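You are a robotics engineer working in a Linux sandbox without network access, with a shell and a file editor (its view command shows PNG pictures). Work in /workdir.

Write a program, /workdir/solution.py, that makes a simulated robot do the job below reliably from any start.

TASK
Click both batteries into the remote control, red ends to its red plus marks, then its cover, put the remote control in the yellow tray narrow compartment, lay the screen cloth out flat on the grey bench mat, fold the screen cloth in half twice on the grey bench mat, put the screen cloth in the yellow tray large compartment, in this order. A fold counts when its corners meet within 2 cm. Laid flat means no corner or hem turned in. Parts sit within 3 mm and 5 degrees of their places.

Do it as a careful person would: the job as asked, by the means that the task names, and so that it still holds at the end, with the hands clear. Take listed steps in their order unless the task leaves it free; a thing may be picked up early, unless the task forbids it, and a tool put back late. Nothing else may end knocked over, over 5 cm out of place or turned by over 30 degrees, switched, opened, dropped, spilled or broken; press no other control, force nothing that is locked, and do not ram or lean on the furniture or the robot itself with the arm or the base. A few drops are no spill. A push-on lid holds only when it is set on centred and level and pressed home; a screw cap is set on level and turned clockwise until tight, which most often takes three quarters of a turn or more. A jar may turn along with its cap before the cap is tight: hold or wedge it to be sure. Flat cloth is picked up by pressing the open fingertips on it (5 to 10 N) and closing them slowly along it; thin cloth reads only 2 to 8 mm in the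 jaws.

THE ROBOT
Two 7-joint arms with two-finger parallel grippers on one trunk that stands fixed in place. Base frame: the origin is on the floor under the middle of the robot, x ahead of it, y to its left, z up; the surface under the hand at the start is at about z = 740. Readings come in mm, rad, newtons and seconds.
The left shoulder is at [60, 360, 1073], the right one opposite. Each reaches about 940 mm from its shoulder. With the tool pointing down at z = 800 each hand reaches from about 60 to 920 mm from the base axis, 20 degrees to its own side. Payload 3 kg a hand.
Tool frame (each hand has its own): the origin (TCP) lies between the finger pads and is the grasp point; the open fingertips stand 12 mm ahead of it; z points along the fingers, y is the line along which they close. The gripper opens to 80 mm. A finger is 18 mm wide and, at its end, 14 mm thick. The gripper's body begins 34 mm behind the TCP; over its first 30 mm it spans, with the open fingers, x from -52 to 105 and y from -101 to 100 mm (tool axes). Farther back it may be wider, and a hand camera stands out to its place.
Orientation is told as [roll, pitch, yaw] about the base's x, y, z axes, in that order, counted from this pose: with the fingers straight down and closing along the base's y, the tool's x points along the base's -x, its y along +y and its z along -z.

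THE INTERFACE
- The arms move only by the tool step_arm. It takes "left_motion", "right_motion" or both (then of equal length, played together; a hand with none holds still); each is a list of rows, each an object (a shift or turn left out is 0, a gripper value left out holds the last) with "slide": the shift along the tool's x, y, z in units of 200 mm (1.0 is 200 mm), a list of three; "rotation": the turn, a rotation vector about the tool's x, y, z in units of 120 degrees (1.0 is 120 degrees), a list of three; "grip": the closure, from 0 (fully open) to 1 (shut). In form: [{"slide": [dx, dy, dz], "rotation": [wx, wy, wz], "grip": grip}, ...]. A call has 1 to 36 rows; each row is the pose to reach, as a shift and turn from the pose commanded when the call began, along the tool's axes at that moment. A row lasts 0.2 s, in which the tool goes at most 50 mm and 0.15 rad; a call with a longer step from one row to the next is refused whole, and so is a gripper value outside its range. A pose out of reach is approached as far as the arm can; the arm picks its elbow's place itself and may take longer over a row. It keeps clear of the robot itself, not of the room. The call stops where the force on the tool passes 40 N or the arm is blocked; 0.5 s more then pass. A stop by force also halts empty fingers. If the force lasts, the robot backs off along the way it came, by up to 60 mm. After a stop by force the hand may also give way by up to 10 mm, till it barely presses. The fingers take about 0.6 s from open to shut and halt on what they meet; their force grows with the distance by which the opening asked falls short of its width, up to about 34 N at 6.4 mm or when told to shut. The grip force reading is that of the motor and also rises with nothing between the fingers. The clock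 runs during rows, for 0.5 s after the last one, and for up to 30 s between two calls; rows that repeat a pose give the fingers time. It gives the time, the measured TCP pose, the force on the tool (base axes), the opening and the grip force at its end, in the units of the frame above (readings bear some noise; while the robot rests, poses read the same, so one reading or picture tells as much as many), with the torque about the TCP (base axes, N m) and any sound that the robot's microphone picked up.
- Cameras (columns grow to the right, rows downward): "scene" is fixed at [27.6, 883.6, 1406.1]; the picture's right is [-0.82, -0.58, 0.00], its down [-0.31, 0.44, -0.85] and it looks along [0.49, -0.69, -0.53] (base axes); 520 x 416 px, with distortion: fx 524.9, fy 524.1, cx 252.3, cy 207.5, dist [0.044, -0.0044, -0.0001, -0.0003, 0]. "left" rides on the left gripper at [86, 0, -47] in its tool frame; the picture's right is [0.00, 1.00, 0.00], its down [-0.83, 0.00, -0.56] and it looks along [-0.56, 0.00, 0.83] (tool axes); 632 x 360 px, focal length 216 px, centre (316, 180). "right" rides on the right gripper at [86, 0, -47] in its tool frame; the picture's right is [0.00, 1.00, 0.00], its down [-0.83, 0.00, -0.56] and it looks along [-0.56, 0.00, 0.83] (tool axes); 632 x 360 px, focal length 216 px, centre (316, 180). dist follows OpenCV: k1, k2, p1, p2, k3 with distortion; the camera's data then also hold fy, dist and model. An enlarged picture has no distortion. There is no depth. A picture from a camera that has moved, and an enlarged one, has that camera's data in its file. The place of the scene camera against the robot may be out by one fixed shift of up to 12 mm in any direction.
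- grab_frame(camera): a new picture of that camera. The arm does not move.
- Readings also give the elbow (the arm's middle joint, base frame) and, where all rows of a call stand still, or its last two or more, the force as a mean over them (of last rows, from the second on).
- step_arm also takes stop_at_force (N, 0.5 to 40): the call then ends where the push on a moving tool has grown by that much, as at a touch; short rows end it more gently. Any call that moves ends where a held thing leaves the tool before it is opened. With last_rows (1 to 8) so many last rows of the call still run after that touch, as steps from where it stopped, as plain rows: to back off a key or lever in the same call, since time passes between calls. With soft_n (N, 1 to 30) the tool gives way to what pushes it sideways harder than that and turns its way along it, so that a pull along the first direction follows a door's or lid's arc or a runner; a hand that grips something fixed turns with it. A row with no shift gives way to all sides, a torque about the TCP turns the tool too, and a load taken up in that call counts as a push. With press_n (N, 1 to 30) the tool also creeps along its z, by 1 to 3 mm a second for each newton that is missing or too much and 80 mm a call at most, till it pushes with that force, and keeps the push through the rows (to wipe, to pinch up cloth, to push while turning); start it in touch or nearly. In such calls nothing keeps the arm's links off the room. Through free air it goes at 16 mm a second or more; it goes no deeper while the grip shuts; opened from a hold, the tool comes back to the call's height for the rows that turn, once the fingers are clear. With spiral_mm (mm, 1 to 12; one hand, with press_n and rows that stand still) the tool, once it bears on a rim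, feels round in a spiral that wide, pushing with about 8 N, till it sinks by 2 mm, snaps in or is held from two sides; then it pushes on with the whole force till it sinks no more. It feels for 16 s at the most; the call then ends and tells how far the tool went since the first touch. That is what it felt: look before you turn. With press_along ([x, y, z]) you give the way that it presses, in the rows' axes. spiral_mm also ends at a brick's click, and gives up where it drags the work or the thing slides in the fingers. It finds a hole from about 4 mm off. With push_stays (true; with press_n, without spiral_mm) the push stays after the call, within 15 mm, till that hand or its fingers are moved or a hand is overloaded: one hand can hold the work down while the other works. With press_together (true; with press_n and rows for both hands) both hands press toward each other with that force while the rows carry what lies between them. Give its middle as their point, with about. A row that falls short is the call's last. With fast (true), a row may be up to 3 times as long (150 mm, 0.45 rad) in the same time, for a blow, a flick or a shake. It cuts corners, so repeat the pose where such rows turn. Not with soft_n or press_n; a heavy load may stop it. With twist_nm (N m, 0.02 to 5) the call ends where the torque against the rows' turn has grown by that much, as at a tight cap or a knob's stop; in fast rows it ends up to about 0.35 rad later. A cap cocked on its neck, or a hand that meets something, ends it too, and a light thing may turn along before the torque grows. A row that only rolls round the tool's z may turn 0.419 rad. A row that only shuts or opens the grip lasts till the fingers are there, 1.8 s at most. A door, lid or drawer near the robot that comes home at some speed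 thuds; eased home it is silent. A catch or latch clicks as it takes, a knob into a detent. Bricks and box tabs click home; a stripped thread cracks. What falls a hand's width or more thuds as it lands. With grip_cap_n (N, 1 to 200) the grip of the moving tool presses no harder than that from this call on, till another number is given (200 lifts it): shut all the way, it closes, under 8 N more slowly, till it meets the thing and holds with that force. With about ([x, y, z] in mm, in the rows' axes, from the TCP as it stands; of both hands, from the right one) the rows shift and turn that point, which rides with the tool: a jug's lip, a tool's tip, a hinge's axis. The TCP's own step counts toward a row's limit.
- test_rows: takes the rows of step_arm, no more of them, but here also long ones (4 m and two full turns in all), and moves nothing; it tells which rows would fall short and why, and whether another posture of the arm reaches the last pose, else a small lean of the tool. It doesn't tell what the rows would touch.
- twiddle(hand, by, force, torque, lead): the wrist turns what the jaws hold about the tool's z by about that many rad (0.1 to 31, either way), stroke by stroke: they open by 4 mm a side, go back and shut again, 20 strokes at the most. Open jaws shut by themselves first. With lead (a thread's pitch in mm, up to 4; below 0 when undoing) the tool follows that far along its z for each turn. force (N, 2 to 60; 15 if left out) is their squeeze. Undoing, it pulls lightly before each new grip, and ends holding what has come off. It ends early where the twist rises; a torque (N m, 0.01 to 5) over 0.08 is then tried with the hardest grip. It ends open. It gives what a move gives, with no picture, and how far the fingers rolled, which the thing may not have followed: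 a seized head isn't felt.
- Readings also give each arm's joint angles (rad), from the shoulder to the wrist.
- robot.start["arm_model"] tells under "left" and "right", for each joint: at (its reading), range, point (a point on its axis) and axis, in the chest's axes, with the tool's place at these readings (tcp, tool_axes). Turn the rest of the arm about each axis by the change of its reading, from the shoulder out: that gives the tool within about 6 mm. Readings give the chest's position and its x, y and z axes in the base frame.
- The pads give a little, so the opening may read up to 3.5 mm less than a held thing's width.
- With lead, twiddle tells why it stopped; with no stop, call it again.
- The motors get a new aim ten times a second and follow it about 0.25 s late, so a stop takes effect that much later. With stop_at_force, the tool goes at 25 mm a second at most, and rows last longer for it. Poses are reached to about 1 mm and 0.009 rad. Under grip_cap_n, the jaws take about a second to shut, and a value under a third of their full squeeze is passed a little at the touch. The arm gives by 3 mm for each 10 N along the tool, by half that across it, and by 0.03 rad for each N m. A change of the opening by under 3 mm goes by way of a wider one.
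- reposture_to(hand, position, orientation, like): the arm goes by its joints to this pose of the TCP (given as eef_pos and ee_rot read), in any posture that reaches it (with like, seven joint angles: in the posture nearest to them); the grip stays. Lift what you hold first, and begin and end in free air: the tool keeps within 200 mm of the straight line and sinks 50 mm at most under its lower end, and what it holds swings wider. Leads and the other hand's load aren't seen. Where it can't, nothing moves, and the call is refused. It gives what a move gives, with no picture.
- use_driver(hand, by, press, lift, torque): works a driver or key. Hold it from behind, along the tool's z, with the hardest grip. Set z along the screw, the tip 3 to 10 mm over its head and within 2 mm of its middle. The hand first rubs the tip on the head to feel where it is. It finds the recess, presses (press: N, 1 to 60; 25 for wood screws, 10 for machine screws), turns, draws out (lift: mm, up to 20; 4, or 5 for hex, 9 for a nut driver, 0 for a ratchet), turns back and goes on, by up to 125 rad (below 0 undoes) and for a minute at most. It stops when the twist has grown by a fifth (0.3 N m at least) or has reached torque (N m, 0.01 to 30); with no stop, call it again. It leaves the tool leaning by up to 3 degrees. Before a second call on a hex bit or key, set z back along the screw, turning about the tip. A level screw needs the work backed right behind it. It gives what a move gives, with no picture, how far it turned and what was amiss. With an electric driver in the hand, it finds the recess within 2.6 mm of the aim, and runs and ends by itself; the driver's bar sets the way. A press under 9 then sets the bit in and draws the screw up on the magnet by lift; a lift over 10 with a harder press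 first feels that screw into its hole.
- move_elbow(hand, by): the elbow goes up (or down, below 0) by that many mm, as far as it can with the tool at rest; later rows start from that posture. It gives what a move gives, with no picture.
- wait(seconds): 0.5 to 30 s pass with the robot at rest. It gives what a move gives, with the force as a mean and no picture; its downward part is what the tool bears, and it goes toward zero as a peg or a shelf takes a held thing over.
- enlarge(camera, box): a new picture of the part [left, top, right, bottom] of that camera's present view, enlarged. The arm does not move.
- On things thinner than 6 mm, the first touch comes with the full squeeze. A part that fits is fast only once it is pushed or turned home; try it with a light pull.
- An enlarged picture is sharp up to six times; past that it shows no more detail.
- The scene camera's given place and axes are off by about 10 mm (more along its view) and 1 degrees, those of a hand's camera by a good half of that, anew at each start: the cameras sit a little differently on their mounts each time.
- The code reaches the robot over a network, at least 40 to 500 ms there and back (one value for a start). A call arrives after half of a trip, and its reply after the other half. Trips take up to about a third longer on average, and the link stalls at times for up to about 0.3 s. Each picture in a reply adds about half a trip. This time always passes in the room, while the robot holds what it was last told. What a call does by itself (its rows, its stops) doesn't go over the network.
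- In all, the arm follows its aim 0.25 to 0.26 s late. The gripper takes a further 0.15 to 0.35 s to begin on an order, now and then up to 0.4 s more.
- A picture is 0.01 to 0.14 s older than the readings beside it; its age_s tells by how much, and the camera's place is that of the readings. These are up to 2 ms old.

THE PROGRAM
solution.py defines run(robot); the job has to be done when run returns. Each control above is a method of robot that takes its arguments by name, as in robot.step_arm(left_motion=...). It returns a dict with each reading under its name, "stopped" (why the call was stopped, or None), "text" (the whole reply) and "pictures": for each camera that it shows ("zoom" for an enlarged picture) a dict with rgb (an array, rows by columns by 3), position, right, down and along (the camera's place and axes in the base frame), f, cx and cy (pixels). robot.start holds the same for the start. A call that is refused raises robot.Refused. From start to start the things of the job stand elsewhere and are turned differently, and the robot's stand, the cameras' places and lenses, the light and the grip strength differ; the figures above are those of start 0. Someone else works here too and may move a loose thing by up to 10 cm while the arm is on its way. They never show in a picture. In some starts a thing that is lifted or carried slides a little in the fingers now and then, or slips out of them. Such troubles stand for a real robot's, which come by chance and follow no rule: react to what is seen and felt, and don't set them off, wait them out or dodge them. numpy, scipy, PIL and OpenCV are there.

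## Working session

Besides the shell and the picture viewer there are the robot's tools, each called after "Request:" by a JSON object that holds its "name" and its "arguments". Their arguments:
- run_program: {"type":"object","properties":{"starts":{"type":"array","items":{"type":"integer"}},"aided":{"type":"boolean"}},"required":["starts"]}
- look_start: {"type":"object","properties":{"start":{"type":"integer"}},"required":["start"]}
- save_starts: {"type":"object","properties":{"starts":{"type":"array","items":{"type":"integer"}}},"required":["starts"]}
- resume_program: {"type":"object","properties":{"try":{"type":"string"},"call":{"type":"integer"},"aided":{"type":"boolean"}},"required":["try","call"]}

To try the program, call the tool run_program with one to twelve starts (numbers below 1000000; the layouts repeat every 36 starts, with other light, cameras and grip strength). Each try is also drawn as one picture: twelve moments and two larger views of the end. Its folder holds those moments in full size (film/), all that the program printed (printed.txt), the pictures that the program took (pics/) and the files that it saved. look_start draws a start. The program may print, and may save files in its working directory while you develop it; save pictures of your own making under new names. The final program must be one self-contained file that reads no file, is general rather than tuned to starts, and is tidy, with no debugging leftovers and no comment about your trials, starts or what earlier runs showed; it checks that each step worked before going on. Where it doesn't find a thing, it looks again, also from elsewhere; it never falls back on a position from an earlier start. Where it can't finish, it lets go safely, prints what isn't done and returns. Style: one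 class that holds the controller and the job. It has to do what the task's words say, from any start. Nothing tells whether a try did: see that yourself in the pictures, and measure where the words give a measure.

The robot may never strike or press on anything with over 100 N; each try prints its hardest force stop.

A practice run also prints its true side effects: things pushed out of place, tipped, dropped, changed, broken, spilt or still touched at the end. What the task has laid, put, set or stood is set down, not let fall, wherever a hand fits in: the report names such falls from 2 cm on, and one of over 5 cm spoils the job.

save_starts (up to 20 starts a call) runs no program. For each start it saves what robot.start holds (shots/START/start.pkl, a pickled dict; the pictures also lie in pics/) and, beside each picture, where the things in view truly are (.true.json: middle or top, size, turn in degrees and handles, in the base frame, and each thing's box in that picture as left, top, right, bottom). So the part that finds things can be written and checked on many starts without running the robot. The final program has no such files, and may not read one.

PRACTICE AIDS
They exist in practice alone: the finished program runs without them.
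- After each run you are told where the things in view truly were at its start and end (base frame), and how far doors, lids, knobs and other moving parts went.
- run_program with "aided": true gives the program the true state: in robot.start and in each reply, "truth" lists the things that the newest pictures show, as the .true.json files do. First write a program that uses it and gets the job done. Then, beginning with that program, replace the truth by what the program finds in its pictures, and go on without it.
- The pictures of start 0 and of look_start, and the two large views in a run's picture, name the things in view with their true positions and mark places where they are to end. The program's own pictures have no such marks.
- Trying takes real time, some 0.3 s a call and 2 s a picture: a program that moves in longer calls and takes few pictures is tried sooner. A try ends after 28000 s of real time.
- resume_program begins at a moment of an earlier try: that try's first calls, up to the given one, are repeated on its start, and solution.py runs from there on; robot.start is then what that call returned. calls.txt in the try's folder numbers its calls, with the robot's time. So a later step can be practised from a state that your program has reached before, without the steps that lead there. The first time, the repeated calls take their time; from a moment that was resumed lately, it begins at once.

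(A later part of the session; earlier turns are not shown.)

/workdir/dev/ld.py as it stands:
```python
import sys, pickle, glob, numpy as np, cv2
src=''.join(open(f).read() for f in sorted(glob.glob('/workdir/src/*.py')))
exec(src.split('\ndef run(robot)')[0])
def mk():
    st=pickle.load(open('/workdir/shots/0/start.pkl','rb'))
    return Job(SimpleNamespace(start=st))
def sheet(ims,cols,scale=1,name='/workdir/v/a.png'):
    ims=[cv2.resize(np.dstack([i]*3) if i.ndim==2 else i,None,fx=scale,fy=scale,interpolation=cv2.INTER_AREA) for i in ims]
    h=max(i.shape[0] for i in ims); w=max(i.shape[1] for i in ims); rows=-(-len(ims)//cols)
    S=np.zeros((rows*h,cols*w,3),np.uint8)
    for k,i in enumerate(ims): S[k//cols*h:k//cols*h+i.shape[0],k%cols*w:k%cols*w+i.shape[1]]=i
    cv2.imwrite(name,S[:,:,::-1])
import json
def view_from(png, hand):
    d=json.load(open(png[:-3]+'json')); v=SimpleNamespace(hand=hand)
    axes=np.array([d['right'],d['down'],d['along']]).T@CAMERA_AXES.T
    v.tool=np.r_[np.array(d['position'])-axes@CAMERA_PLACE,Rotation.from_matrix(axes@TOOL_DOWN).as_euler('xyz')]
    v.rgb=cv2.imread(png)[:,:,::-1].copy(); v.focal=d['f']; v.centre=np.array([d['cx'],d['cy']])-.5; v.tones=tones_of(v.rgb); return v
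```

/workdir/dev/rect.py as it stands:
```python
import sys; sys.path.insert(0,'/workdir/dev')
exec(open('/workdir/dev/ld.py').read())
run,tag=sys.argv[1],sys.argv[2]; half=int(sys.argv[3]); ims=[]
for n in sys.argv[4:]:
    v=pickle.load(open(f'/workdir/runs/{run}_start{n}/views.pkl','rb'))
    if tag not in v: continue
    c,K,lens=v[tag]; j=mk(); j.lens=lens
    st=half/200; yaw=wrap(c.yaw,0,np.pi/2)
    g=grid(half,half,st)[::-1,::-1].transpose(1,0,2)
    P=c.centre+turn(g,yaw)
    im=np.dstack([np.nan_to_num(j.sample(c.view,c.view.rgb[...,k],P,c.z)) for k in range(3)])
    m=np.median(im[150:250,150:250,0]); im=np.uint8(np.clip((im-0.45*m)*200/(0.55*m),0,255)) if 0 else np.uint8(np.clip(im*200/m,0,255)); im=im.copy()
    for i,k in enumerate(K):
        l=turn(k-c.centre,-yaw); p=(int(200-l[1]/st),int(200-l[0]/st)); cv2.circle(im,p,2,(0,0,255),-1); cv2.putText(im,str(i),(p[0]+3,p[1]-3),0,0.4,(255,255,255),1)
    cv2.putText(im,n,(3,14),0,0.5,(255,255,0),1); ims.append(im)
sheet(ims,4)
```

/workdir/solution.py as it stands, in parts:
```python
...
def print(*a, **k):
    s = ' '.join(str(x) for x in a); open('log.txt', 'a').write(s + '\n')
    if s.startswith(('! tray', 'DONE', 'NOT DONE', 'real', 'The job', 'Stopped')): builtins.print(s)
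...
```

Request:
{"name": "run_program", "arguments": {"starts": [3030,3071,3112,3149,3187,3228,3265,3303,3343,3383,3390,3423], "aided": true}}

```text
start 3030: the program ran to its end; ended at 302 s after 155 calls; force stops 1, the hardest at 40 N; side effects: none; picture: runs/064_start3030/film.png
truly, at the start (base frame, mm): remote control middle [396.0, -265.0, 761.0], turned 91.0 degrees; battery middle [460.0, -205.0, 755.0], turned 91.0 degrees; battery middle [496.0, -204.0, 755.0], turned -89.0 degrees; battery cover middle [478.0, -315.0, 757.0], turned 85.0 degrees; yellow tray narrow compartment top [565.0, 399.0, 744.0], turned -105.0 degrees; screen cloth middle [483.0, 176.0, 753.0], its own corners [[363.0, 74.0, 741.0], [574.0, 70.0, 741.0], [595.0, 266.0, 743.0], [377.0, 276.0, 742.0]], 43% lying open; grey bench mat top [480.0, 160.0, 740.0], turned 0.0 degrees; yellow tray large compartment top [417.0, 439.0, 744.0], turned -105.0 degrees; remote board middle [438.0, -265.0, 745.0], turned 1.0 degrees; red loom middle [570.0, -386.0, 743.0]; red plug middle [547.0, -468.0, 745.0], turned -85.0 degrees; red plug middle [593.0, -468.0, 745.0], turned -95.0 degrees; yellow loom middle [670.0, -386.0, 743.0]; yellow plug middle [647.0, -468.0, 745.0], turned -76.0 degrees; yellow plug middle [693.0, -468.0, 745.0], turned -109.0 degrees; yellow tray middle [460.0, 428.0, 752.0], turned -105.0 degrees
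truly, at the end (base frame, mm): remote control middle [396.0, -265.0, 761.0], turned 91.0 degrees; battery middle [460.0, -205.0, 755.0], turned 91.0 degrees; battery middle [496.0, -204.0, 755.0], turned -89.0 degrees; battery cover middle [478.0, -315.0, 757.0], turned 85.0 degrees; screen cloth middle [412.0, 385.0, 758.0], its own corners [[474.0, 353.0, 746.0], [439.0, 256.0, 758.0], [434.0, 256.0, 760.0], [470.0, 371.0, 752.0]], 29% lying open; grey bench mat top [480.0, 160.0, 740.0], turned 0.0 degrees; yellow tray large compartment top [417.0, 439.0, 744.0], turned -105.0 degrees; pilot bulb middle [550.0, 660.0, 765.0], turned -90.0 degrees; yellow tray middle [460.0, 428.0, 752.0], turned -105.0 degrees; control knob middle [595.0, 660.0, 756.0], turned -40.0 degrees; red plug middle [547.0, -468.0, 745.0], turned -85.0 degrees; red plug middle [593.0, -468.0, 745.0], turned -95.0 degrees; fuse cap middle [647.0, 670.0, 761.0], turned -90.0 degrees; fittings board middle [625.0, 705.0, 750.0], turned -90.0 degrees; smoothing capacitor middle [647.0, 735.0, 778.0], turned -90.0 degrees; screening can middle [700.0, 657.0, 778.0], turned -90.0 degrees
! tray (-27 40) (-44 46) (34 -45) (37 -41) max 121 [235. 138.]

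start 3071: the program ran to its end; ended at 319 s after 140 calls; force stops 1, the hardest at 40 N; side effects: none; picture: runs/064_start3071/film.png
truly, at the start (base frame, mm): remote control middle [374.0, -143.0, 761.0], turned -8.0 degrees; battery middle [425.0, -215.0, 755.0], turned -8.0 degrees; battery middle [420.0, -250.0, 755.0], turned 172.0 degrees; battery cover middle [313.0, -217.0, 757.0], turned -14.0 degrees; yellow tray narrow compartment top [600.0, 436.0, 744.0], turned -86.0 degrees; screen cloth middle [495.0, 66.0, 753.0], its own corners [[377.0, -38.0, 741.0], [588.0, -39.0, 741.0], [605.0, 158.0, 744.0], [387.0, 164.0, 742.0]], 43% lying open; grey bench mat top [480.0, 111.0, 740.0], turned 0.0 degrees; yellow tray large compartment top [447.0, 425.0, 744.0], turned -86.0 degrees; remote board middle [368.0, -184.0, 745.0], turned -98.0 degrees; red loom middle [570.0, -436.0, 743.0]; yellow loom middle [670.0, -436.0, 743.0]; red plug middle [547.0, -518.0, 745.0], turned -85.0 degrees; red plug middle [593.0, -518.0, 745.0], turned -95.0 degrees; yellow plug middle [647.0, -518.0, 745.0], turned -76.0 degrees; yellow plug middle [693.0, -518.0, 745.0], turned -109.0 degrees; yellow tray middle [491.0, 428.0, 752.0], turned -86.0 degrees
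truly, at the end (base frame, mm): remote control middle [374.0, -143.0, 761.0], turned -8.0 degrees; battery middle [425.0, -215.0, 755.0], turned -8.0 degrees; battery middle [420.0, -250.0, 755.0], turned 172.0 degrees; battery cover middle [313.0, -217.0, 757.0], turned -14.0 degrees; yellow tray narrow compartment top [600.0, 436.0, 744.0], turned -86.0 degrees; screen cloth middle [450.0, 430.0, 766.0], its own corners [[528.0, 367.0, 745.0], [515.0, 370.0, 767.0], [417.0, 436.0, 767.0], [553.0, 413.0, 773.0]], 20% lying open; grey bench mat top [480.0, 111.0, 740.0], turned 0.0 degrees; pilot bulb middle [550.0, 610.0, 765.0], turned -90.0 degrees; red plug middle [547.0, -518.0, 745.0], turned -85.0 degrees; control knob middle [595.0, 610.0, 756.0], turned -40.0 degrees; control knob middle [597.0, 655.0, 756.0], turned -125.0 degrees; yellow tray middle [491.0, 428.0, 752.0], turned -86.0 degrees; red plug middle [593.0, -518.0, 745.0], turned -95.0 degrees; fuse cap middle [647.0, 620.0, 761.0], turned -90.0 degrees; fittings board middle [625.0, 655.0, 750.0], turned -90.0 degrees; red loom middle [570.0, -436.0, 743.0]
! tray (22 -32) (51 12) (-82 48) (9 -27) max 138 [172. 165.]

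start 3112: the program ran to its end; ended at 250 s after 133 calls; force stops 1, the hardest at 40 N; side effects: none; picture: runs/064_start3112/film.png
truly, at the start (base frame, mm): remote control middle [453.0, -298.0, 761.0], turned -89.0 degrees; battery middle [389.0, -359.0, 755.0], turned -89.0 degrees; battery middle [353.0, -360.0, 755.0], turned 91.0 degrees; battery cover middle [370.0, -249.0, 757.0], turned -95.0 degrees; yellow tray narrow compartment top [642.0, 380.0, 744.0], turned -102.0 degrees; screen cloth middle [537.0, 122.0, 753.0], its own corners [[411.0, 29.0, 741.0], [620.0, 9.0, 741.0], [655.0, 204.0, 743.0], [439.0, 229.0, 742.0]], 43% lying open; grey bench mat top [480.0, 111.0, 740.0], turned 0.0 degrees; yellow tray large compartment top [492.0, 413.0, 744.0], turned -102.0 degrees; remote board middle [411.0, -299.0, 745.0], turned -179.0 degrees; red loom middle [570.0, -436.0, 743.0]; red plug middle [547.0, -518.0, 745.0], turned -85.0 degrees; red plug middle [593.0, -518.0, 745.0], turned -95.0 degrees; yellow loom middle [670.0, -436.0, 743.0]; yellow plug middle [647.0, -518.0, 745.0], turned -76.0 degrees; yellow plug middle [693.0, -518.0, 745.0], turned -109.0 degrees
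truly, at the end (base frame, mm): remote control middle [453.0, -298.0, 761.0], turned -89.0 degrees; battery middle [389.0, -359.0, 755.0], turned -89.0 degrees; battery middle [353.0, -360.0, 755.0], turned 91.0 degrees; battery cover middle [370.0, -249.0, 757.0], turned -95.0 degrees; yellow tray narrow compartment top [642.0, 380.0, 744.0], turned -102.0 degrees; screen cloth middle [491.0, 411.0, 758.0], its own corners [[553.0, 322.0, 745.0], [539.0, 333.0, 763.0], [538.0, 338.0, 752.0], [556.0, 339.0, 754.0]], 21% lying open; grey bench mat top [480.0, 111.0, 740.0], turned 0.0 degrees; yellow tray large compartment top [492.0, 413.0, 744.0], turned -102.0 degrees; pilot bulb middle [550.0, 610.0, 765.0], turned -90.0 degrees; red plug middle [547.0, -518.0, 745.0], turned -85.0 degrees; control knob middle [595.0, 610.0, 756.0], turned -40.0 degrees; control knob middle [597.0, 655.0, 756.0], turned -125.0 degrees; control knob middle [595.0, 700.0, 756.0], turned -70.0 degrees; red plug middle [593.0, -518.0, 745.0], turned -95.0 degrees; smoothing capacitor middle [647.0, 685.0, 778.0], turned -90.0 degrees; fuse cap middle [647.0, 620.0, 761.0], turned -90.0 degrees
! tray (13 -1) (1 11) (-9 -4) (-4 -6) max 22 [160. 148.]

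start 3149: the program ran to its end; ended at 297 s after 157 calls; force stops 0; side effects: none; picture: runs/064_start3149/film.png
truly, at the start (base frame, mm): remote control middle [503.0, -124.0, 761.0], turned 12.0 degrees; battery middle [576.0, -175.0, 755.0], turned 12.0 degrees; battery middle [583.0, -210.0, 755.0], turned -168.0 degrees; battery cover middle [471.0, -214.0, 757.0], turned 6.0 degrees; yellow tray narrow compartment top [573.0, 455.0, 744.0], turned -108.0 degrees; screen cloth middle [520.0, 158.0, 753.0], its own corners [[434.0, 27.0, 741.0], [637.0, 82.0, 741.0], [602.0, 276.0, 744.0], [390.0, 224.0, 742.0]], 43% lying open; grey bench mat top [480.0, 210.0, 740.0], turned 0.0 degrees; yellow tray large compartment top [427.0, 501.0, 744.0], turned -108.0 degrees; red loom middle [570.0, -336.0, 743.0]; remote board middle [512.0, -165.0, 745.0], turned -78.0 degrees; red plug middle [547.0, -418.0, 745.0], turned -85.0 degrees; red plug middle [593.0, -418.0, 745.0], turned -95.0 degrees; yellow loom middle [670.0, -336.0, 743.0]; yellow plug middle [647.0, -418.0, 745.0], turned -76.0 degrees; yellow plug middle [693.0, -418.0, 745.0], turned -109.0 degrees; yellow tray middle [469.0, 488.0, 752.0], turned -108.0 degrees
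truly, at the end (base frame, mm): remote control middle [503.0, -124.0, 761.0], turned 12.0 degrees; battery middle [576.0, -175.0, 755.0], turned 12.0 degrees; battery middle [583.0, -210.0, 755.0], turned -168.0 degrees; battery cover middle [471.0, -214.0, 757.0], turned 6.0 degrees; yellow tray narrow compartment top [573.0, 455.0, 744.0], turned -108.0 degrees; screen cloth middle [439.0, 437.0, 757.0], its own corners [[481.0, 402.0, 753.0], [436.0, 437.0, 756.0], [486.0, 320.0, 741.0], [474.0, 390.0, 760.0]], 39% lying open; grey bench mat top [480.0, 210.0, 740.0], turned 0.0 degrees; yellow tray large compartment top [427.0, 501.0, 744.0], turned -108.0 degrees; yellow tray middle [469.0, 488.0, 752.0], turned -108.0 degrees; pilot bulb middle [550.0, 710.0, 765.0], turned -90.0 degrees; control knob middle [595.0, 710.0, 756.0], turned -40.0 degrees; red plug middle [547.0, -418.0, 745.0], turned -85.0 degrees; control knob middle [597.0, 755.0, 756.0], turned -125.0 degrees; fuse cap middle [647.0, 720.0, 761.0], turned -90.0 degrees; red plug middle [593.0, -418.0, 745.0], turned -95.0 degrees; fittings board middle [625.0, 755.0, 750.0], turned -90.0 degrees
! tray (-13 13) (-2 5) (69 8) (-53 -27) max 127 [223. 195.]

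start 3187: the program ran to its end; ended at 239 s after 132 calls; force stops 1, the hardest at 40 N; side effects: none; picture: runs/064_start3187/film.png
truly, at the start (base frame, mm): remote control middle [487.0, -283.0, 761.0], turned 162.0 degrees; battery middle [451.0, -203.0, 755.0], turned 162.0 degrees; battery middle [462.0, -169.0, 755.0], turned -18.0 degrees; battery cover middle [560.0, -221.0, 757.0], turned 156.0 degrees; yellow tray narrow compartment top [640.0, 424.0, 744.0], turned -73.0 degrees; screen cloth middle [456.0, 85.0, 753.0], its own corners [[388.0, -57.0, 741.0], [583.0, 24.0, 741.0], [522.0, 212.0, 743.0], [319.0, 133.0, 742.0]], 43% lying open; grey bench mat top [480.0, 111.0, 740.0], turned 0.0 degrees; yellow tray large compartment top [493.0, 378.0, 744.0], turned -73.0 degrees; red loom middle [570.0, -436.0, 743.0]; remote board middle [500.0, -243.0, 745.0], turned 72.0 degrees; yellow loom middle [670.0, -436.0, 743.0]; yellow tray middle [536.0, 391.0, 752.0], turned -73.0 degrees; red plug middle [547.0, -518.0, 745.0], turned -85.0 degrees; red plug middle [593.0, -518.0, 745.0], turned -95.0 degrees; yellow plug middle [647.0, -518.0, 745.0], turned -76.0 degrees; yellow plug middle [693.0, -518.0, 745.0], turned -109.0 degrees
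truly, at the end (base frame, mm): remote control middle [487.0, -283.0, 761.0], turned 162.0 degrees; battery middle [451.0, -203.0, 755.0], turned 162.0 degrees; battery middle [462.0, -169.0, 755.0], turned -18.0 degrees; battery cover middle [560.0, -221.0, 757.0], turned 156.0 degrees; screen cloth middle [498.0, 372.0, 757.0], its own corners [[596.0, 328.0, 745.0], [584.0, 325.0, 763.0], [588.0, 327.0, 756.0], [587.0, 341.0, 745.0]], 22% lying open; grey bench mat top [480.0, 111.0, 740.0], turned 0.0 degrees; yellow tray large compartment top [493.0, 378.0, 744.0], turned -73.0 degrees; pilot bulb middle [550.0, 610.0, 765.0], turned -90.0 degrees; cartridge fuse middle [550.0, 700.0, 764.0], turned -90.0 degrees; red plug middle [547.0, -518.0, 745.0], turned -85.0 degrees; control knob middle [595.0, 610.0, 756.0], turned -40.0 degrees; control knob middle [597.0, 655.0, 756.0], turned -125.0 degrees; control knob middle [595.0, 700.0, 756.0], turned -70.0 degrees; red plug middle [593.0, -518.0, 745.0], turned -95.0 degrees; smoothing capacitor middle [647.0, 685.0, 778.0], turned -90.0 degrees; fuse cap middle [647.0, 620.0, 761.0], turned -90.0 degrees
! tray (8 0) (-5 9) (0 -3) (-3 -7) max 16 [156. 158.]

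start 3228: the program ran to its end; ended at 290 s after 142 calls; force stops 0; side effects: none; picture: runs/064_start3228/film.png
truly, at the start (base frame, mm): remote control middle [476.0, -255.0, 761.0], turned -164.0 degrees; battery middle [400.0, -210.0, 755.0], turned -164.0 degrees; battery middle [390.0, -175.0, 755.0], turned 16.0 degrees; battery cover middle [501.0, -162.0, 757.0], turned -170.0 degrees; yellow tray narrow compartment top [651.0, 422.0, 744.0], turned -82.0 degrees; screen cloth middle [471.0, 96.0, 753.0], its own corners [[372.0, -26.0, 741.0], [580.0, 7.0, 741.0], [565.0, 205.0, 743.0], [349.0, 175.0, 742.0]], 43% lying open; grey bench mat top [480.0, 111.0, 740.0], turned 0.0 degrees; yellow tray large compartment top [499.0, 400.0, 744.0], turned -82.0 degrees; remote board middle [464.0, -215.0, 745.0], turned 106.0 degrees; red loom middle [570.0, -436.0, 743.0]; yellow tray middle [544.0, 406.0, 752.0], turned -82.0 degrees; yellow loom middle [670.0, -436.0, 743.0]; red plug middle [547.0, -518.0, 745.0], turned -85.0 degrees; red plug middle [593.0, -518.0, 745.0], turned -95.0 degrees; yellow plug middle [647.0, -518.0, 745.0], turned -76.0 degrees
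truly, at the end (base frame, mm): remote control middle [476.0, -255.0, 761.0], turned -164.0 degrees; battery middle [400.0, -210.0, 755.0], turned -164.0 degrees; battery middle [390.0, -175.0, 755.0], turned 16.0 degrees; battery cover middle [501.0, -162.0, 757.0], turned -170.0 degrees; screen cloth middle [512.0, 399.0, 756.0], its own corners [[596.0, 332.0, 745.0], [585.0, 325.0, 759.0], [583.0, 326.0, 747.0], [593.0, 343.0, 756.0]], 22% lying open; grey bench mat top [480.0, 111.0, 740.0], turned 0.0 degrees; yellow tray large compartment top [499.0, 400.0, 744.0], turned -82.0 degrees; pilot bulb middle [550.0, 610.0, 765.0], turned -90.0 degrees; cartridge fuse middle [550.0, 700.0, 764.0], turned -90.0 degrees; red plug middle [547.0, -518.0, 745.0], turned -85.0 degrees; control knob middle [595.0, 610.0, 756.0], turned -40.0 degrees; control knob middle [597.0, 655.0, 756.0], turned -125.0 degrees; control knob middle [595.0, 700.0, 756.0], turned -70.0 degrees; red plug middle [593.0, -518.0, 745.0], turned -95.0 degrees; smoothing capacitor middle [647.0, 685.0, 778.0], turned -90.0 degrees; fittings board middle [625.0, 655.0, 750.0], turned -90.0 degrees
! tray (5 5) (-5 11) (-1 -8) (1 -8) max 20 [147. 154.]

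start 3265: the program ran to its end; ended at 273 s after 144 calls; force stops 1, the hardest at 40 N; side effects: none; picture: runs/064_start3265/film.png
truly, at the start (base frame, mm): remote control middle [434.0, -270.0, 761.0], turned 153.0 degrees; battery middle [410.0, -185.0, 755.0], turned 153.0 degrees; battery middle [426.0, -153.0, 755.0], turned -27.0 degrees; battery cover middle [516.0, -219.0, 757.0], turned 147.0 degrees; yellow tray narrow compartment top [562.0, 429.0, 744.0], turned -83.0 degrees; screen cloth middle [503.0, 58.0, 753.0], its own corners [[430.0, -82.0, 741.0], [627.0, -7.0, 741.0], [572.0, 183.0, 744.0], [367.0, 110.0, 742.0]], 43% lying open; grey bench mat top [480.0, 111.0, 740.0], turned 0.0 degrees; yellow tray large compartment top [410.0, 409.0, 744.0], turned -83.0 degrees; remote board middle [453.0, -232.0, 745.0], turned 63.0 degrees; red loom middle [570.0, -436.0, 743.0]; red plug middle [547.0, -518.0, 745.0], turned -85.0 degrees; red plug middle [593.0, -518.0, 745.0], turned -95.0 degrees; yellow loom middle [670.0, -436.0, 743.0]; yellow plug middle [647.0, -518.0, 745.0], turned -76.0 degrees; yellow plug middle [693.0, -518.0, 745.0], turned -109.0 degrees
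truly, at the end (base frame, mm): remote control middle [434.0, -270.0, 761.0], turned 153.0 degrees; battery middle [410.0, -185.0, 755.0], turned 153.0 degrees; battery middle [426.0, -153.0, 755.0], turned -27.0 degrees; battery cover middle [516.0, -219.0, 757.0], turned 147.0 degrees; screen cloth middle [417.0, 412.0, 757.0], its own corners [[501.0, 342.0, 745.0], [493.0, 350.0, 767.0], [490.0, 348.0, 753.0], [498.0, 357.0, 749.0]], 22% lying open; grey bench mat top [480.0, 111.0, 740.0], turned 0.0 degrees; yellow tray large compartment top [410.0, 409.0, 744.0], turned -83.0 degrees; pilot bulb middle [550.0, 610.0, 765.0], turned -90.0 degrees; red plug middle [547.0, -518.0, 745.0], turned -85.0 degrees; control knob middle [595.0, 610.0, 756.0], turned -40.0 degrees; yellow tray middle [454.0, 415.0, 752.0], turned -83.0 degrees; red plug middle [593.0, -518.0, 745.0], turned -95.0 degrees; fuse cap middle [647.0, 620.0, 761.0], turned -90.0 degrees; fittings board middle [625.0, 655.0, 750.0], turned -90.0 degrees; red loom middle [570.0, -436.0, 743.0]; yellow plug middle [647.0, -518.0, 745.0], turned -76.0 degrees
! tray (9 -3) (-2 8) (-4 -4) (-2 -1) max 15 [154. 146.]

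start 3303: the program ran to its end; ended at 264 s after 146 calls; force stops 2, the hardest at 40 N; side effects: none; picture: runs/064_start3303/film.png
truly, at the start (base frame, mm): remote control middle [380.0, -349.0, 761.0], turned 174.0 degrees; battery middle [327.0, -279.0, 755.0], turned 174.0 degrees; battery middle [331.0, -243.0, 755.0], turned -6.0 degrees; battery cover middle [439.0, -273.0, 757.0], turned 168.0 degrees; yellow tray narrow compartment top [678.0, 380.0, 744.0], turned -88.0 degrees; screen cloth middle [538.0, 107.0, 753.0], its own corners [[428.0, -6.0, 741.0], [638.0, 8.0, 741.0], [641.0, 206.0, 744.0], [423.0, 196.0, 742.0]], 42% lying open; grey bench mat top [480.0, 111.0, 740.0], turned 0.0 degrees; yellow tray large compartment top [524.0, 375.0, 744.0], turned -88.0 degrees; red loom middle [570.0, -436.0, 743.0]; remote board middle [384.0, -308.0, 745.0], turned 84.0 degrees; red plug middle [547.0, -518.0, 745.0], turned -85.0 degrees; red plug middle [593.0, -518.0, 745.0], turned -95.0 degrees; yellow loom middle [670.0, -436.0, 743.0]; yellow plug middle [647.0, -518.0, 745.0], turned -76.0 degrees; yellow plug middle [693.0, -518.0, 745.0], turned -109.0 degrees
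truly, at the end (base frame, mm): remote control middle [380.0, -349.0, 761.0], turned 174.0 degrees; battery middle [327.0, -279.0, 755.0], turned 174.0 degrees; battery middle [331.0, -243.0, 755.0], turned -6.0 degrees; battery cover middle [439.0, -273.0, 757.0], turned 168.0 degrees; yellow tray narrow compartment top [678.0, 380.0, 744.0], turned -88.0 degrees; screen cloth middle [534.0, 367.0, 758.0], its own corners [[602.0, 300.0, 745.0], [602.0, 293.0, 769.0], [588.0, 294.0, 751.0], [607.0, 298.0, 745.0]], 21% lying open; grey bench mat top [480.0, 111.0, 740.0], turned 0.0 degrees; yellow tray large compartment top [524.0, 375.0, 744.0], turned -88.0 degrees; pilot bulb middle [550.0, 610.0, 765.0], turned -90.0 degrees; red plug middle [547.0, -518.0, 745.0], turned -85.0 degrees; control knob middle [595.0, 610.0, 756.0], turned -40.0 degrees; control knob middle [597.0, 655.0, 756.0], turned -125.0 degrees; red plug middle [593.0, -518.0, 745.0], turned -95.0 degrees; smoothing capacitor middle [647.0, 685.0, 778.0], turned -90.0 degrees; fuse cap middle [647.0, 620.0, 761.0], turned -90.0 degrees; fittings board middle [625.0, 655.0, 750.0], turned -90.0 degrees
! tray (-1 4) (4 6) (-7 -10) (4 -1) max 19 [151. 152.]

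start 3343: the program ran to its end; ended at 240 s after 142 calls; force stops 6, the hardest at 40 N; side effects: none; picture: runs/064_start3343/film.png
truly, at the start (base frame, mm): remote control middle [446.0, -407.0, 761.0], turned -122.0 degrees; battery middle [360.0, -424.0, 755.0], turned -122.0 degrees; battery middle [329.0, -404.0, 755.0], turned 58.0 degrees; battery cover middle [404.0, -321.0, 757.0], turned -128.0 degrees; yellow tray narrow compartment top [628.0, 348.0, 744.0], turned -70.0 degrees; screen cloth middle [531.0, -23.0, 753.0], its own corners [[419.0, -133.0, 741.0], [629.0, -123.0, 741.0], [636.0, 75.0, 744.0], [418.0, 70.0, 742.0]], 44% lying open; grey bench mat top [480.0, 10.0, 740.0], turned 0.0 degrees; yellow tray large compartment top [485.0, 295.0, 744.0], turned -70.0 degrees; remote board middle [411.0, -385.0, 745.0], turned 148.0 degrees; red loom middle [570.0, -536.0, 743.0]; red plug middle [547.0, -618.0, 745.0], turned -85.0 degrees; red plug middle [593.0, -618.0, 745.0], turned -95.0 degrees; yellow loom middle [670.0, -536.0, 743.0]; yellow tray middle [526.0, 310.0, 752.0], turned -70.0 degrees; yellow plug middle [647.0, -618.0, 745.0], turned -76.0 degrees
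truly, at the end (base frame, mm): remote control middle [446.0, -407.0, 761.0], turned -122.0 degrees; battery middle [360.0, -424.0, 755.0], turned -122.0 degrees; battery middle [329.0, -404.0, 755.0], turned 58.0 degrees; battery cover middle [404.0, -321.0, 757.0], turned -128.0 degrees; yellow tray narrow compartment top [628.0, 348.0, 744.0], turned -70.0 degrees; screen cloth middle [484.0, 306.0, 759.0], its own corners [[588.0, 249.0, 745.0], [573.0, 257.0, 772.0], [555.0, 265.0, 764.0], [509.0, 295.0, 745.0]], 21% lying open; grey bench mat top [480.0, 10.0, 740.0], turned 0.0 degrees; yellow tray large compartment top [485.0, 295.0, 744.0], turned -70.0 degrees; pilot bulb middle [550.0, 510.0, 765.0], turned -90.0 degrees; red plug middle [547.0, -618.0, 745.0], turned -85.0 degrees; control knob middle [595.0, 600.0, 756.0], turned -70.0 degrees; red loom middle [570.0, -536.0, 743.0]; control knob middle [597.0, 555.0, 756.0], turned -125.0 degrees; red plug middle [593.0, -618.0, 745.0], turned -95.0 degrees; control knob middle [595.0, 510.0, 756.0], turned -40.0 degrees; smoothing capacitor middle [647.0, 585.0, 778.0], turned -90.0 degrees
! tray (36 -6) (-54 12) (-1 -2) (19 -4) max 91 [173. 128.]

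start 3383: the program ran to its end; ended at 233 s after 132 calls; force stops 0; side effects: none; picture: runs/064_start3383/film.png
truly, at the start (base frame, mm): remote control middle [456.0, -308.0, 761.0], turned -165.0 degrees; battery middle [381.0, -260.0, 755.0], turned -165.0 degrees; battery middle [372.0, -225.0, 755.0], turned 15.0 degrees; battery cover middle [483.0, -216.0, 757.0], turned -171.0 degrees; yellow tray narrow compartment top [591.0, 453.0, 744.0], turned -87.0 degrees; screen cloth middle [539.0, 72.0, 753.0], its own corners [[446.0, -55.0, 741.0], [652.0, -11.0, 741.0], [627.0, 186.0, 744.0], [413.0, 145.0, 742.0]], 43% lying open; grey bench mat top [480.0, 111.0, 740.0], turned 0.0 degrees; yellow tray large compartment top [438.0, 446.0, 744.0], turned -87.0 degrees; red loom middle [570.0, -436.0, 743.0]; red plug middle [547.0, -518.0, 745.0], turned -85.0 degrees; red plug middle [593.0, -518.0, 745.0], turned -95.0 degrees; yellow loom middle [670.0, -436.0, 743.0]; yellow plug middle [647.0, -518.0, 745.0], turned -76.0 degrees; yellow plug middle [693.0, -518.0, 745.0], turned -109.0 degrees; remote board middle [445.0, -267.0, 745.0], turned 105.0 degrees; yellow tray middle [482.0, 448.0, 752.0], turned -87.0 degrees
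truly, at the end (base frame, mm): remote control middle [456.0, -308.0, 761.0], turned -165.0 degrees; battery middle [381.0, -260.0, 755.0], turned -165.0 degrees; battery middle [372.0, -225.0, 755.0], turned 15.0 degrees; battery cover middle [483.0, -216.0, 757.0], turned -171.0 degrees; yellow tray narrow compartment top [591.0, 453.0, 744.0], turned -87.0 degrees; screen cloth middle [439.0, 439.0, 760.0], its own corners [[515.0, 369.0, 752.0], [509.0, 366.0, 765.0], [519.0, 374.0, 766.0], [513.0, 379.0, 752.0]], 20% lying open; grey bench mat top [480.0, 111.0, 740.0], turned 0.0 degrees; yellow tray large compartment top [438.0, 446.0, 744.0], turned -87.0 degrees; pilot bulb middle [550.0, 610.0, 765.0], turned -90.0 degrees; red plug middle [547.0, -518.0, 745.0], turned -85.0 degrees; yellow tray middle [482.0, 448.0, 752.0], turned -87.0 degrees; control knob middle [595.0, 610.0, 756.0], turned -40.0 degrees; red plug middle [593.0, -518.0, 745.0], turned -95.0 degrees; fuse cap middle [647.0, 620.0, 761.0], turned -90.0 degrees; fittings board middle [625.0, 655.0, 750.0], turned -90.0 degrees; red loom middle [570.0, -436.0, 743.0]
! tray (3 -2) (-5 5) (2 5) (0 -8) max 14 [149. 147.]

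start 3390: the program ran to its end; ended at 252 s after 135 calls; force stops 1, the hardest at 40 N; side effects: none; picture: runs/064_start3390/film.png
truly, at the start (base frame, mm): remote control middle [396.0, -265.0, 761.0], turned 91.0 degrees; battery middle [460.0, -205.0, 755.0], turned 91.0 degrees; battery middle [496.0, -204.0, 755.0], turned -89.0 degrees; battery cover middle [478.0, -315.0, 757.0], turned 85.0 degrees; yellow tray narrow compartment top [565.0, 399.0, 744.0], turned -105.0 degrees; screen cloth middle [483.0, 176.0, 753.0], its own corners [[363.0, 74.0, 741.0], [574.0, 70.0, 741.0], [595.0, 266.0, 743.0], [377.0, 276.0, 742.0]], 43% lying open; grey bench mat top [480.0, 160.0, 740.0], turned 0.0 degrees; yellow tray large compartment top [417.0, 439.0, 744.0], turned -105.0 degrees; remote board middle [438.0, -265.0, 745.0], turned 1.0 degrees; red loom middle [570.0, -386.0, 743.0]; red plug middle [547.0, -468.0, 745.0], turned -85.0 degrees; red plug middle [593.0, -468.0, 745.0], turned -95.0 degrees; yellow loom middle [670.0, -386.0, 743.0]; yellow plug middle [647.0, -468.0, 745.0], turned -76.0 degrees; yellow plug middle [693.0, -468.0, 745.0], turned -109.0 degrees; yellow tray middle [460.0, 428.0, 752.0], turned -105.0 degrees
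truly, at the end (base frame, mm): remote control middle [396.0, -265.0, 761.0], turned 91.0 degrees; battery middle [460.0, -205.0, 755.0], turned 91.0 degrees; battery middle [496.0, -204.0, 755.0], turned -89.0 degrees; battery cover middle [478.0, -315.0, 757.0], turned 85.0 degrees; screen cloth middle [418.0, 444.0, 759.0], its own corners [[464.0, 347.0, 757.0], [459.0, 354.0, 757.0], [458.0, 353.0, 754.0], [482.0, 363.0, 746.0]], 23% lying open; grey bench mat top [480.0, 160.0, 740.0], turned 0.0 degrees; yellow tray large compartment top [417.0, 439.0, 744.0], turned -105.0 degrees; yellow tray middle [460.0, 428.0, 752.0], turned -105.0 degrees; red plug middle [547.0, -468.0, 745.0], turned -85.0 degrees; red plug middle [593.0, -468.0, 745.0], turned -95.0 degrees; fuse cap middle [647.0, 670.0, 761.0], turned -90.0 degrees; fittings board middle [625.0, 705.0, 750.0], turned -90.0 degrees; screening can middle [700.0, 657.0, 778.0], turned -90.0 degrees; red loom middle [570.0, -386.0, 743.0]; yellow plug middle [647.0, -468.0, 745.0], turned -76.0 degrees; screening can middle [700.0, 705.0, 778.0], turned -90.0 degrees
! tray (5 -6) (3 18) (-4 -7) (-4 -6) max 26 [159. 147.]

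start 3423: the program ran to its end; ended at 237 s after 132 calls; force stops 0; side effects: none; picture: runs/064_start3423/film.png
truly, at the start (base frame, mm): remote control middle [483.0, -230.0, 761.0], turned -173.0 degrees; battery middle [416.0, -173.0, 755.0], turned -173.0 degrees; battery middle [412.0, -137.0, 755.0], turned 7.0 degrees; battery cover middle [523.0, -142.0, 757.0], turned -179.0 degrees; yellow tray narrow compartment top [622.0, 398.0, 744.0], turned -90.0 degrees; screen cloth middle [527.0, 87.0, 753.0], its own corners [[438.0, -42.0, 741.0], [642.0, 8.0, 741.0], [612.0, 203.0, 744.0], [399.0, 156.0, 742.0]], 43% lying open; grey bench mat top [480.0, 111.0, 740.0], turned 0.0 degrees; yellow tray large compartment top [468.0, 398.0, 744.0], turned -90.0 degrees; remote board middle [478.0, -188.0, 745.0], turned 97.0 degrees; red loom middle [570.0, -436.0, 743.0]; yellow tray middle [513.0, 398.0, 752.0], turned -90.0 degrees; yellow loom middle [670.0, -436.0, 743.0]; red plug middle [547.0, -518.0, 745.0], turned -85.0 degrees; red plug middle [593.0, -518.0, 745.0], turned -95.0 degrees; yellow plug middle [647.0, -518.0, 745.0], turned -76.0 degrees
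truly, at the end (base frame, mm): remote control middle [483.0, -230.0, 761.0], turned -173.0 degrees; battery middle [416.0, -173.0, 755.0], turned -173.0 degrees; battery middle [412.0, -137.0, 755.0], turned 7.0 degrees; battery cover middle [523.0, -142.0, 757.0], turned -179.0 degrees; yellow tray narrow compartment top [622.0, 398.0, 744.0], turned -90.0 degrees; screen cloth middle [459.0, 397.0, 761.0], its own corners [[552.0, 333.0, 745.0], [551.0, 338.0, 752.0], [449.0, 345.0, 748.0], [514.0, 399.0, 761.0]], 21% lying open; grey bench mat top [480.0, 111.0, 740.0], turned 0.0 degrees; yellow tray large compartment top [468.0, 398.0, 744.0], turned -90.0 degrees; pilot bulb middle [550.0, 610.0, 765.0], turned -90.0 degrees; red plug middle [547.0, -518.0, 745.0], turned -85.0 degrees; control knob middle [595.0, 610.0, 756.0], turned -40.0 degrees; red plug middle [593.0, -518.0, 745.0], turned -95.0 degrees; fuse cap middle [647.0, 620.0, 761.0], turned -90.0 degrees; fittings board middle [625.0, 655.0, 750.0], turned -90.0 degrees; yellow tray middle [513.0, 398.0, 752.0], turned -90.0 degrees; red loom middle [570.0, -436.0, 743.0]
! tray (41 6) (-31 33) (-47 -50) (37 10) max 104 [165. 140.]
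```

```bash
cd /workdir && cat > dev/zl.py <<'E'
import sys,glob,re
run=sys.argv[1]; pat=sys.argv[2]
for f in sorted(glob.glob(f'/workdir/runs/{run}_start*/log.txt'), key=lambda f:(open(f).readline(), f)):
    L=open(f).read().split('\n'); n=f.split('start')[1].split('/')[0]
    if len(sys.argv)>3 and n not in sys.argv[3:]: continue
    print('==',n,re.sub(r"[{}':]|txt.: \d+,",'',L[0]))
    k=next((i for i,l in enumerate(L) if l.startswith('! strip')),0)
    print(' | '.join(re.sub(r'peek \d+ |\.0\b|[\[\]]','',l.strip('! '))[:150] for l in L[k:] if re.search(pat,l)))
E
python3 dev/zl.py 064 'strip|moved|shut|land|quarter|NOT'; grep -h HARD runs/064_*/log.txt | cut -c1-130 | head -20;  grep -h HARD runs/064_*/log.txt | head -1; python3 dev/rect.py 064 quarter 120 3030 3265 3071 3303 3112 3343 3149 3383 3187 3390 3228 3423
```

```text
== 3187 V  height 16, width 54
strip (7 6) (6 -2) 321. 156. | shut 2/30 | spine moved   4. -11. apart -13. 131. gathered 31 | shut 3.8/30 | land (31 0 1) (35 35 1) (13 -9 22) (2 -2 25) 31, -0, 28, 1 3.8, 2 | quarter (11 -2) (-3 31) (-1 -15) (-7 -15) max 46 167. 163. | shut 5.2/30
== 3390 V  height 16, width 54
strip (6 11) (3 -1) 317. 156. | shut 2.7/28 | spine moved   8. -17. apart  -7. 125. gathered 28 | shut 4.1/23 | land (23 -17 1) (39 4 9) (6 -10 25) (1 -1 17) 21, -15, 21, -9 4.1, 2.7 | quarter (10 -1) (2 24) (-3 -14) (-8 -9) max 38 168. 158. | shut 3.9/28
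== 3112 V  height 16, width 66
strip (5 9) (5 0) 320. 156. | shut 3.3/29 | spine moved   3. -18. apart  -7. 120. gathered 38 | shut 4.6/28 | land (32 -20 1) (39 -4 2) (5 -9 17) (1 -4 20) 31, -20, 30, -18 4.6, 3.3 | quarter (14 8) (4 23) (-10 -14) (-8 -18) max 42 165. 160. | shut 4.5/28
== 3343 V  height 16, width 66
strip (32 91) (-12 12) 316. 153. | shut 2.6/34 | spine moved   2. -16. apart  -6. 118. gathered 44 | shut 3.1/36 | land (45 -3 1) (18 99 12) (3 -2 19) (11 -6 38) 44, -3, 42, -3 2.7, 2.6 | quarter (30 -12) (-39 68) (-7 -26) (17 -30) max 113 186. 164. | shut 3.3/32
== 3030 V  height 16, width 78
strip (6 10) (5 0) 321. 156. | shut 4.3/26 | spine moved   8. -27. apart   2. 105. gathered 49 | shut 4.3/26 | land (42 -31 1) (48 -11 4) (16 -20 31) (8 -15 27) 41, -32, 39, -29 4.3, 4.3 | quarter (15 9) (0 24) (-5 -17) (-10 -16) max 42 164. 160. | shut 3.2/26
== 3265 V  height 16, width 78
strip (8 8) (6 -1) 319. 155. | shut 4/28 | spine moved   9. -23. apart  -1. 110. gathered 47 | shut 3.6/9 | land (46 -9 1) (44 7 4) (22 -17 15) (15 -9 28) 45, -8, 43, -8 2.7, 4 | quarter (12 4) (1 14) (-3 -10) (-9 -8) max 25 164. 159. | shut 5.5/27
== 3228 V  height 36, width 54
strip (5 8) (5 -1) 319. 156. | shut 3.9/30 | spine moved   8. -22. apart  -8. 122. gathered 31 | shut 4.4/29 | land (29 -3 1) (32 12 3) (10 -9 36) (5 -2 38) 28, -3, 27, -3 4.3, 4 | quarter (4 6) (-3 20) (-1 -15) (0 -12) max 35 164. 157. | shut 6.5/10
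== 3423 V  height 36, width 54
strip (7 9) (5 -2) 320. 157. | shut 2.1/26 | spine moved   9. -23. apart  -7. 118. gathered 31 | shut 3.8/26 | land (29 -7 1) (40 106 6) (-82 17 4) (8 -7 34) 27, -6, 25, -6 3.5, 2.1 | quarter (42 -18) (-12 82) (-62 -61) (32 -4) max 152 188. 176. | shut 3.8/26
== 3149 V  height 36, width 66
strip (8 6) (7 0) 319. 156. | shut 2.1/37 | spine moved   6. -17. apart  -7. 121. gathered 38 | shut 2.2/39 | land (32 -26 1) (95 102 36) (-70 210 1) (6 -9 47) 32, -24, 30, -18 2.1, 1.9 | quarter (96 -27) (8 85) (-162 -16) (58 -42) max 258 200. 186. | shut 3.2/40
== 3383 V  height 36, width 66
strip (8 9) (8 -2) 321. 156. | shut 3/34 | spine moved   7. -18. apart  -4. 119. gathered 40 | shut 3.7/34 | land (38 -12 1) (35 1 4) (19 -15 41) (11 -9 48) 37, -11, 34, -10 3.7, 3 | quarter (7 5) (-4 13) (-1 -7) (-3 -11) max 24 162. 160. | shut 4.3/32
== 3071 V  height 36, width 78
strip (7 9) (7 3) 317. 156. | shut 2.6/29 | spine moved   4. -19. apart  -3. 113. gathered 51 | shut 3.4/7 | land (55 -21 2) (35 117 1) (-87 53 16) (8 -8 60) 53, -19, 47, -14 3.2, 2.6 | quarter (73 -7) (-35 80) (-85 -48) (47 -25) max 164 186. 165. | shut 3.1/30
== 3303 V  height 36, width 78
strip (5 8) (6 2) 319. 156. | shut 3.3/37 | spine moved   3. -23. apart  -3. 108. gathered 48 | shut 4.4/36 | land (17 -38 1) (46 -12 1) (12 -12 44) (10 -8 59) 44, -12, 43, -12 4.4, 3.3 | quarter (5 -14) (10 24) (-13 -16) (-2 6) max 46 160. 162. | shut 5.1/37
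  HARD 145 {'left_motion': 8, 'press_n': 2} stopped in row 6 (left hand):  [[-0.6, 1.3, 0.7]]  N (the readings are from after the 
  HARD 130 {'left_motion': 8, 'press_n': 2} stopped in row 8 (left hand):  [[-2.1, 0.2, 1.5]]  N (the readings are from after the 
  HARD 123 {'left_motion': 8, 'press_n': 2} stopped in row 6 (left hand):  [[0.1, 0.6, 1.4]]  N (the readings are from after the s
  HARD 63 {'left_motion': 5, 'right_motion': 5, 'press_n': 10} stopped in row 1 (right hand): [[-0.1, -0.1, 0.9], [-0.4, -0.8, 3.7
  HARD 134 {'left_motion': 8, 'press_n': 2} stopped in row 7 (left hand):  [[-1.9, 0.9, 2.6]]  N (the readings are from after the 
  HARD 134 {'left_motion': 8, 'press_n': 2} stopped in row 3 (left hand):  [[-0.7, 0.2, 0.8]]  N (the readings are from after the 
  HARD 135 {'left_motion': 6, 'press_n': 2} stopped in row 1 (left hand):  [[-0.2, -0.3, 0.3]]  N (the readings are from after the
  HARD 69 {'left_motion': 4, 'right_motion': 4, 'press_n': 10, 'grip_cap_n': 30} stopped in row 4 (right hand): [[0.7, 0.6, 1.5], 
  HARD 70 {'left_motion': 5, 'right_motion': 5, 'press_n': 10} stopped in row 2 (right hand): [[-0.4, 0.9, 1.0], [-1.3, -3.2, 6.4]
  HARD 71 {'left_motion': 6, 'right_motion': 6, 'press_n': 10} stopped in row 1 (right hand): [[-1.2, 0.3, 1.4], [0.0, 0.2, 1.1]] 
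  HARD 74 {'right_motion': 4, 'press_n': 14, 'grip_cap_n': 30} stopped in row 4 (right hand): [[0.2, -0.1, 1.4]]  N (the readings 
  HARD 75 {'right_motion': 6, 'press_n': 14} stopped in row 1 (right hand): [[0.8, -0.9, 3.7]]  N (the readings are from after the
  HARD 76 {'right_motion': 6, 'press_n': 14} stopped in row 4 (right hand): [[0.4, -4.7, 32.5]]  N (the readings are from after th
  HARD 125 {'left_motion': 8, 'press_n': 2} stopped in row 7 (left hand):  [[-1.2, -0.3, 1.5]]  N (the readings are from after the
  HARD 145 {'left_motion': 8, 'press_n': 2} stopped in row 6 (left hand):  [[-0.6, 1.3, 0.7]]  N (the readings are from after the stop); the commanded pose is now the measured one
```

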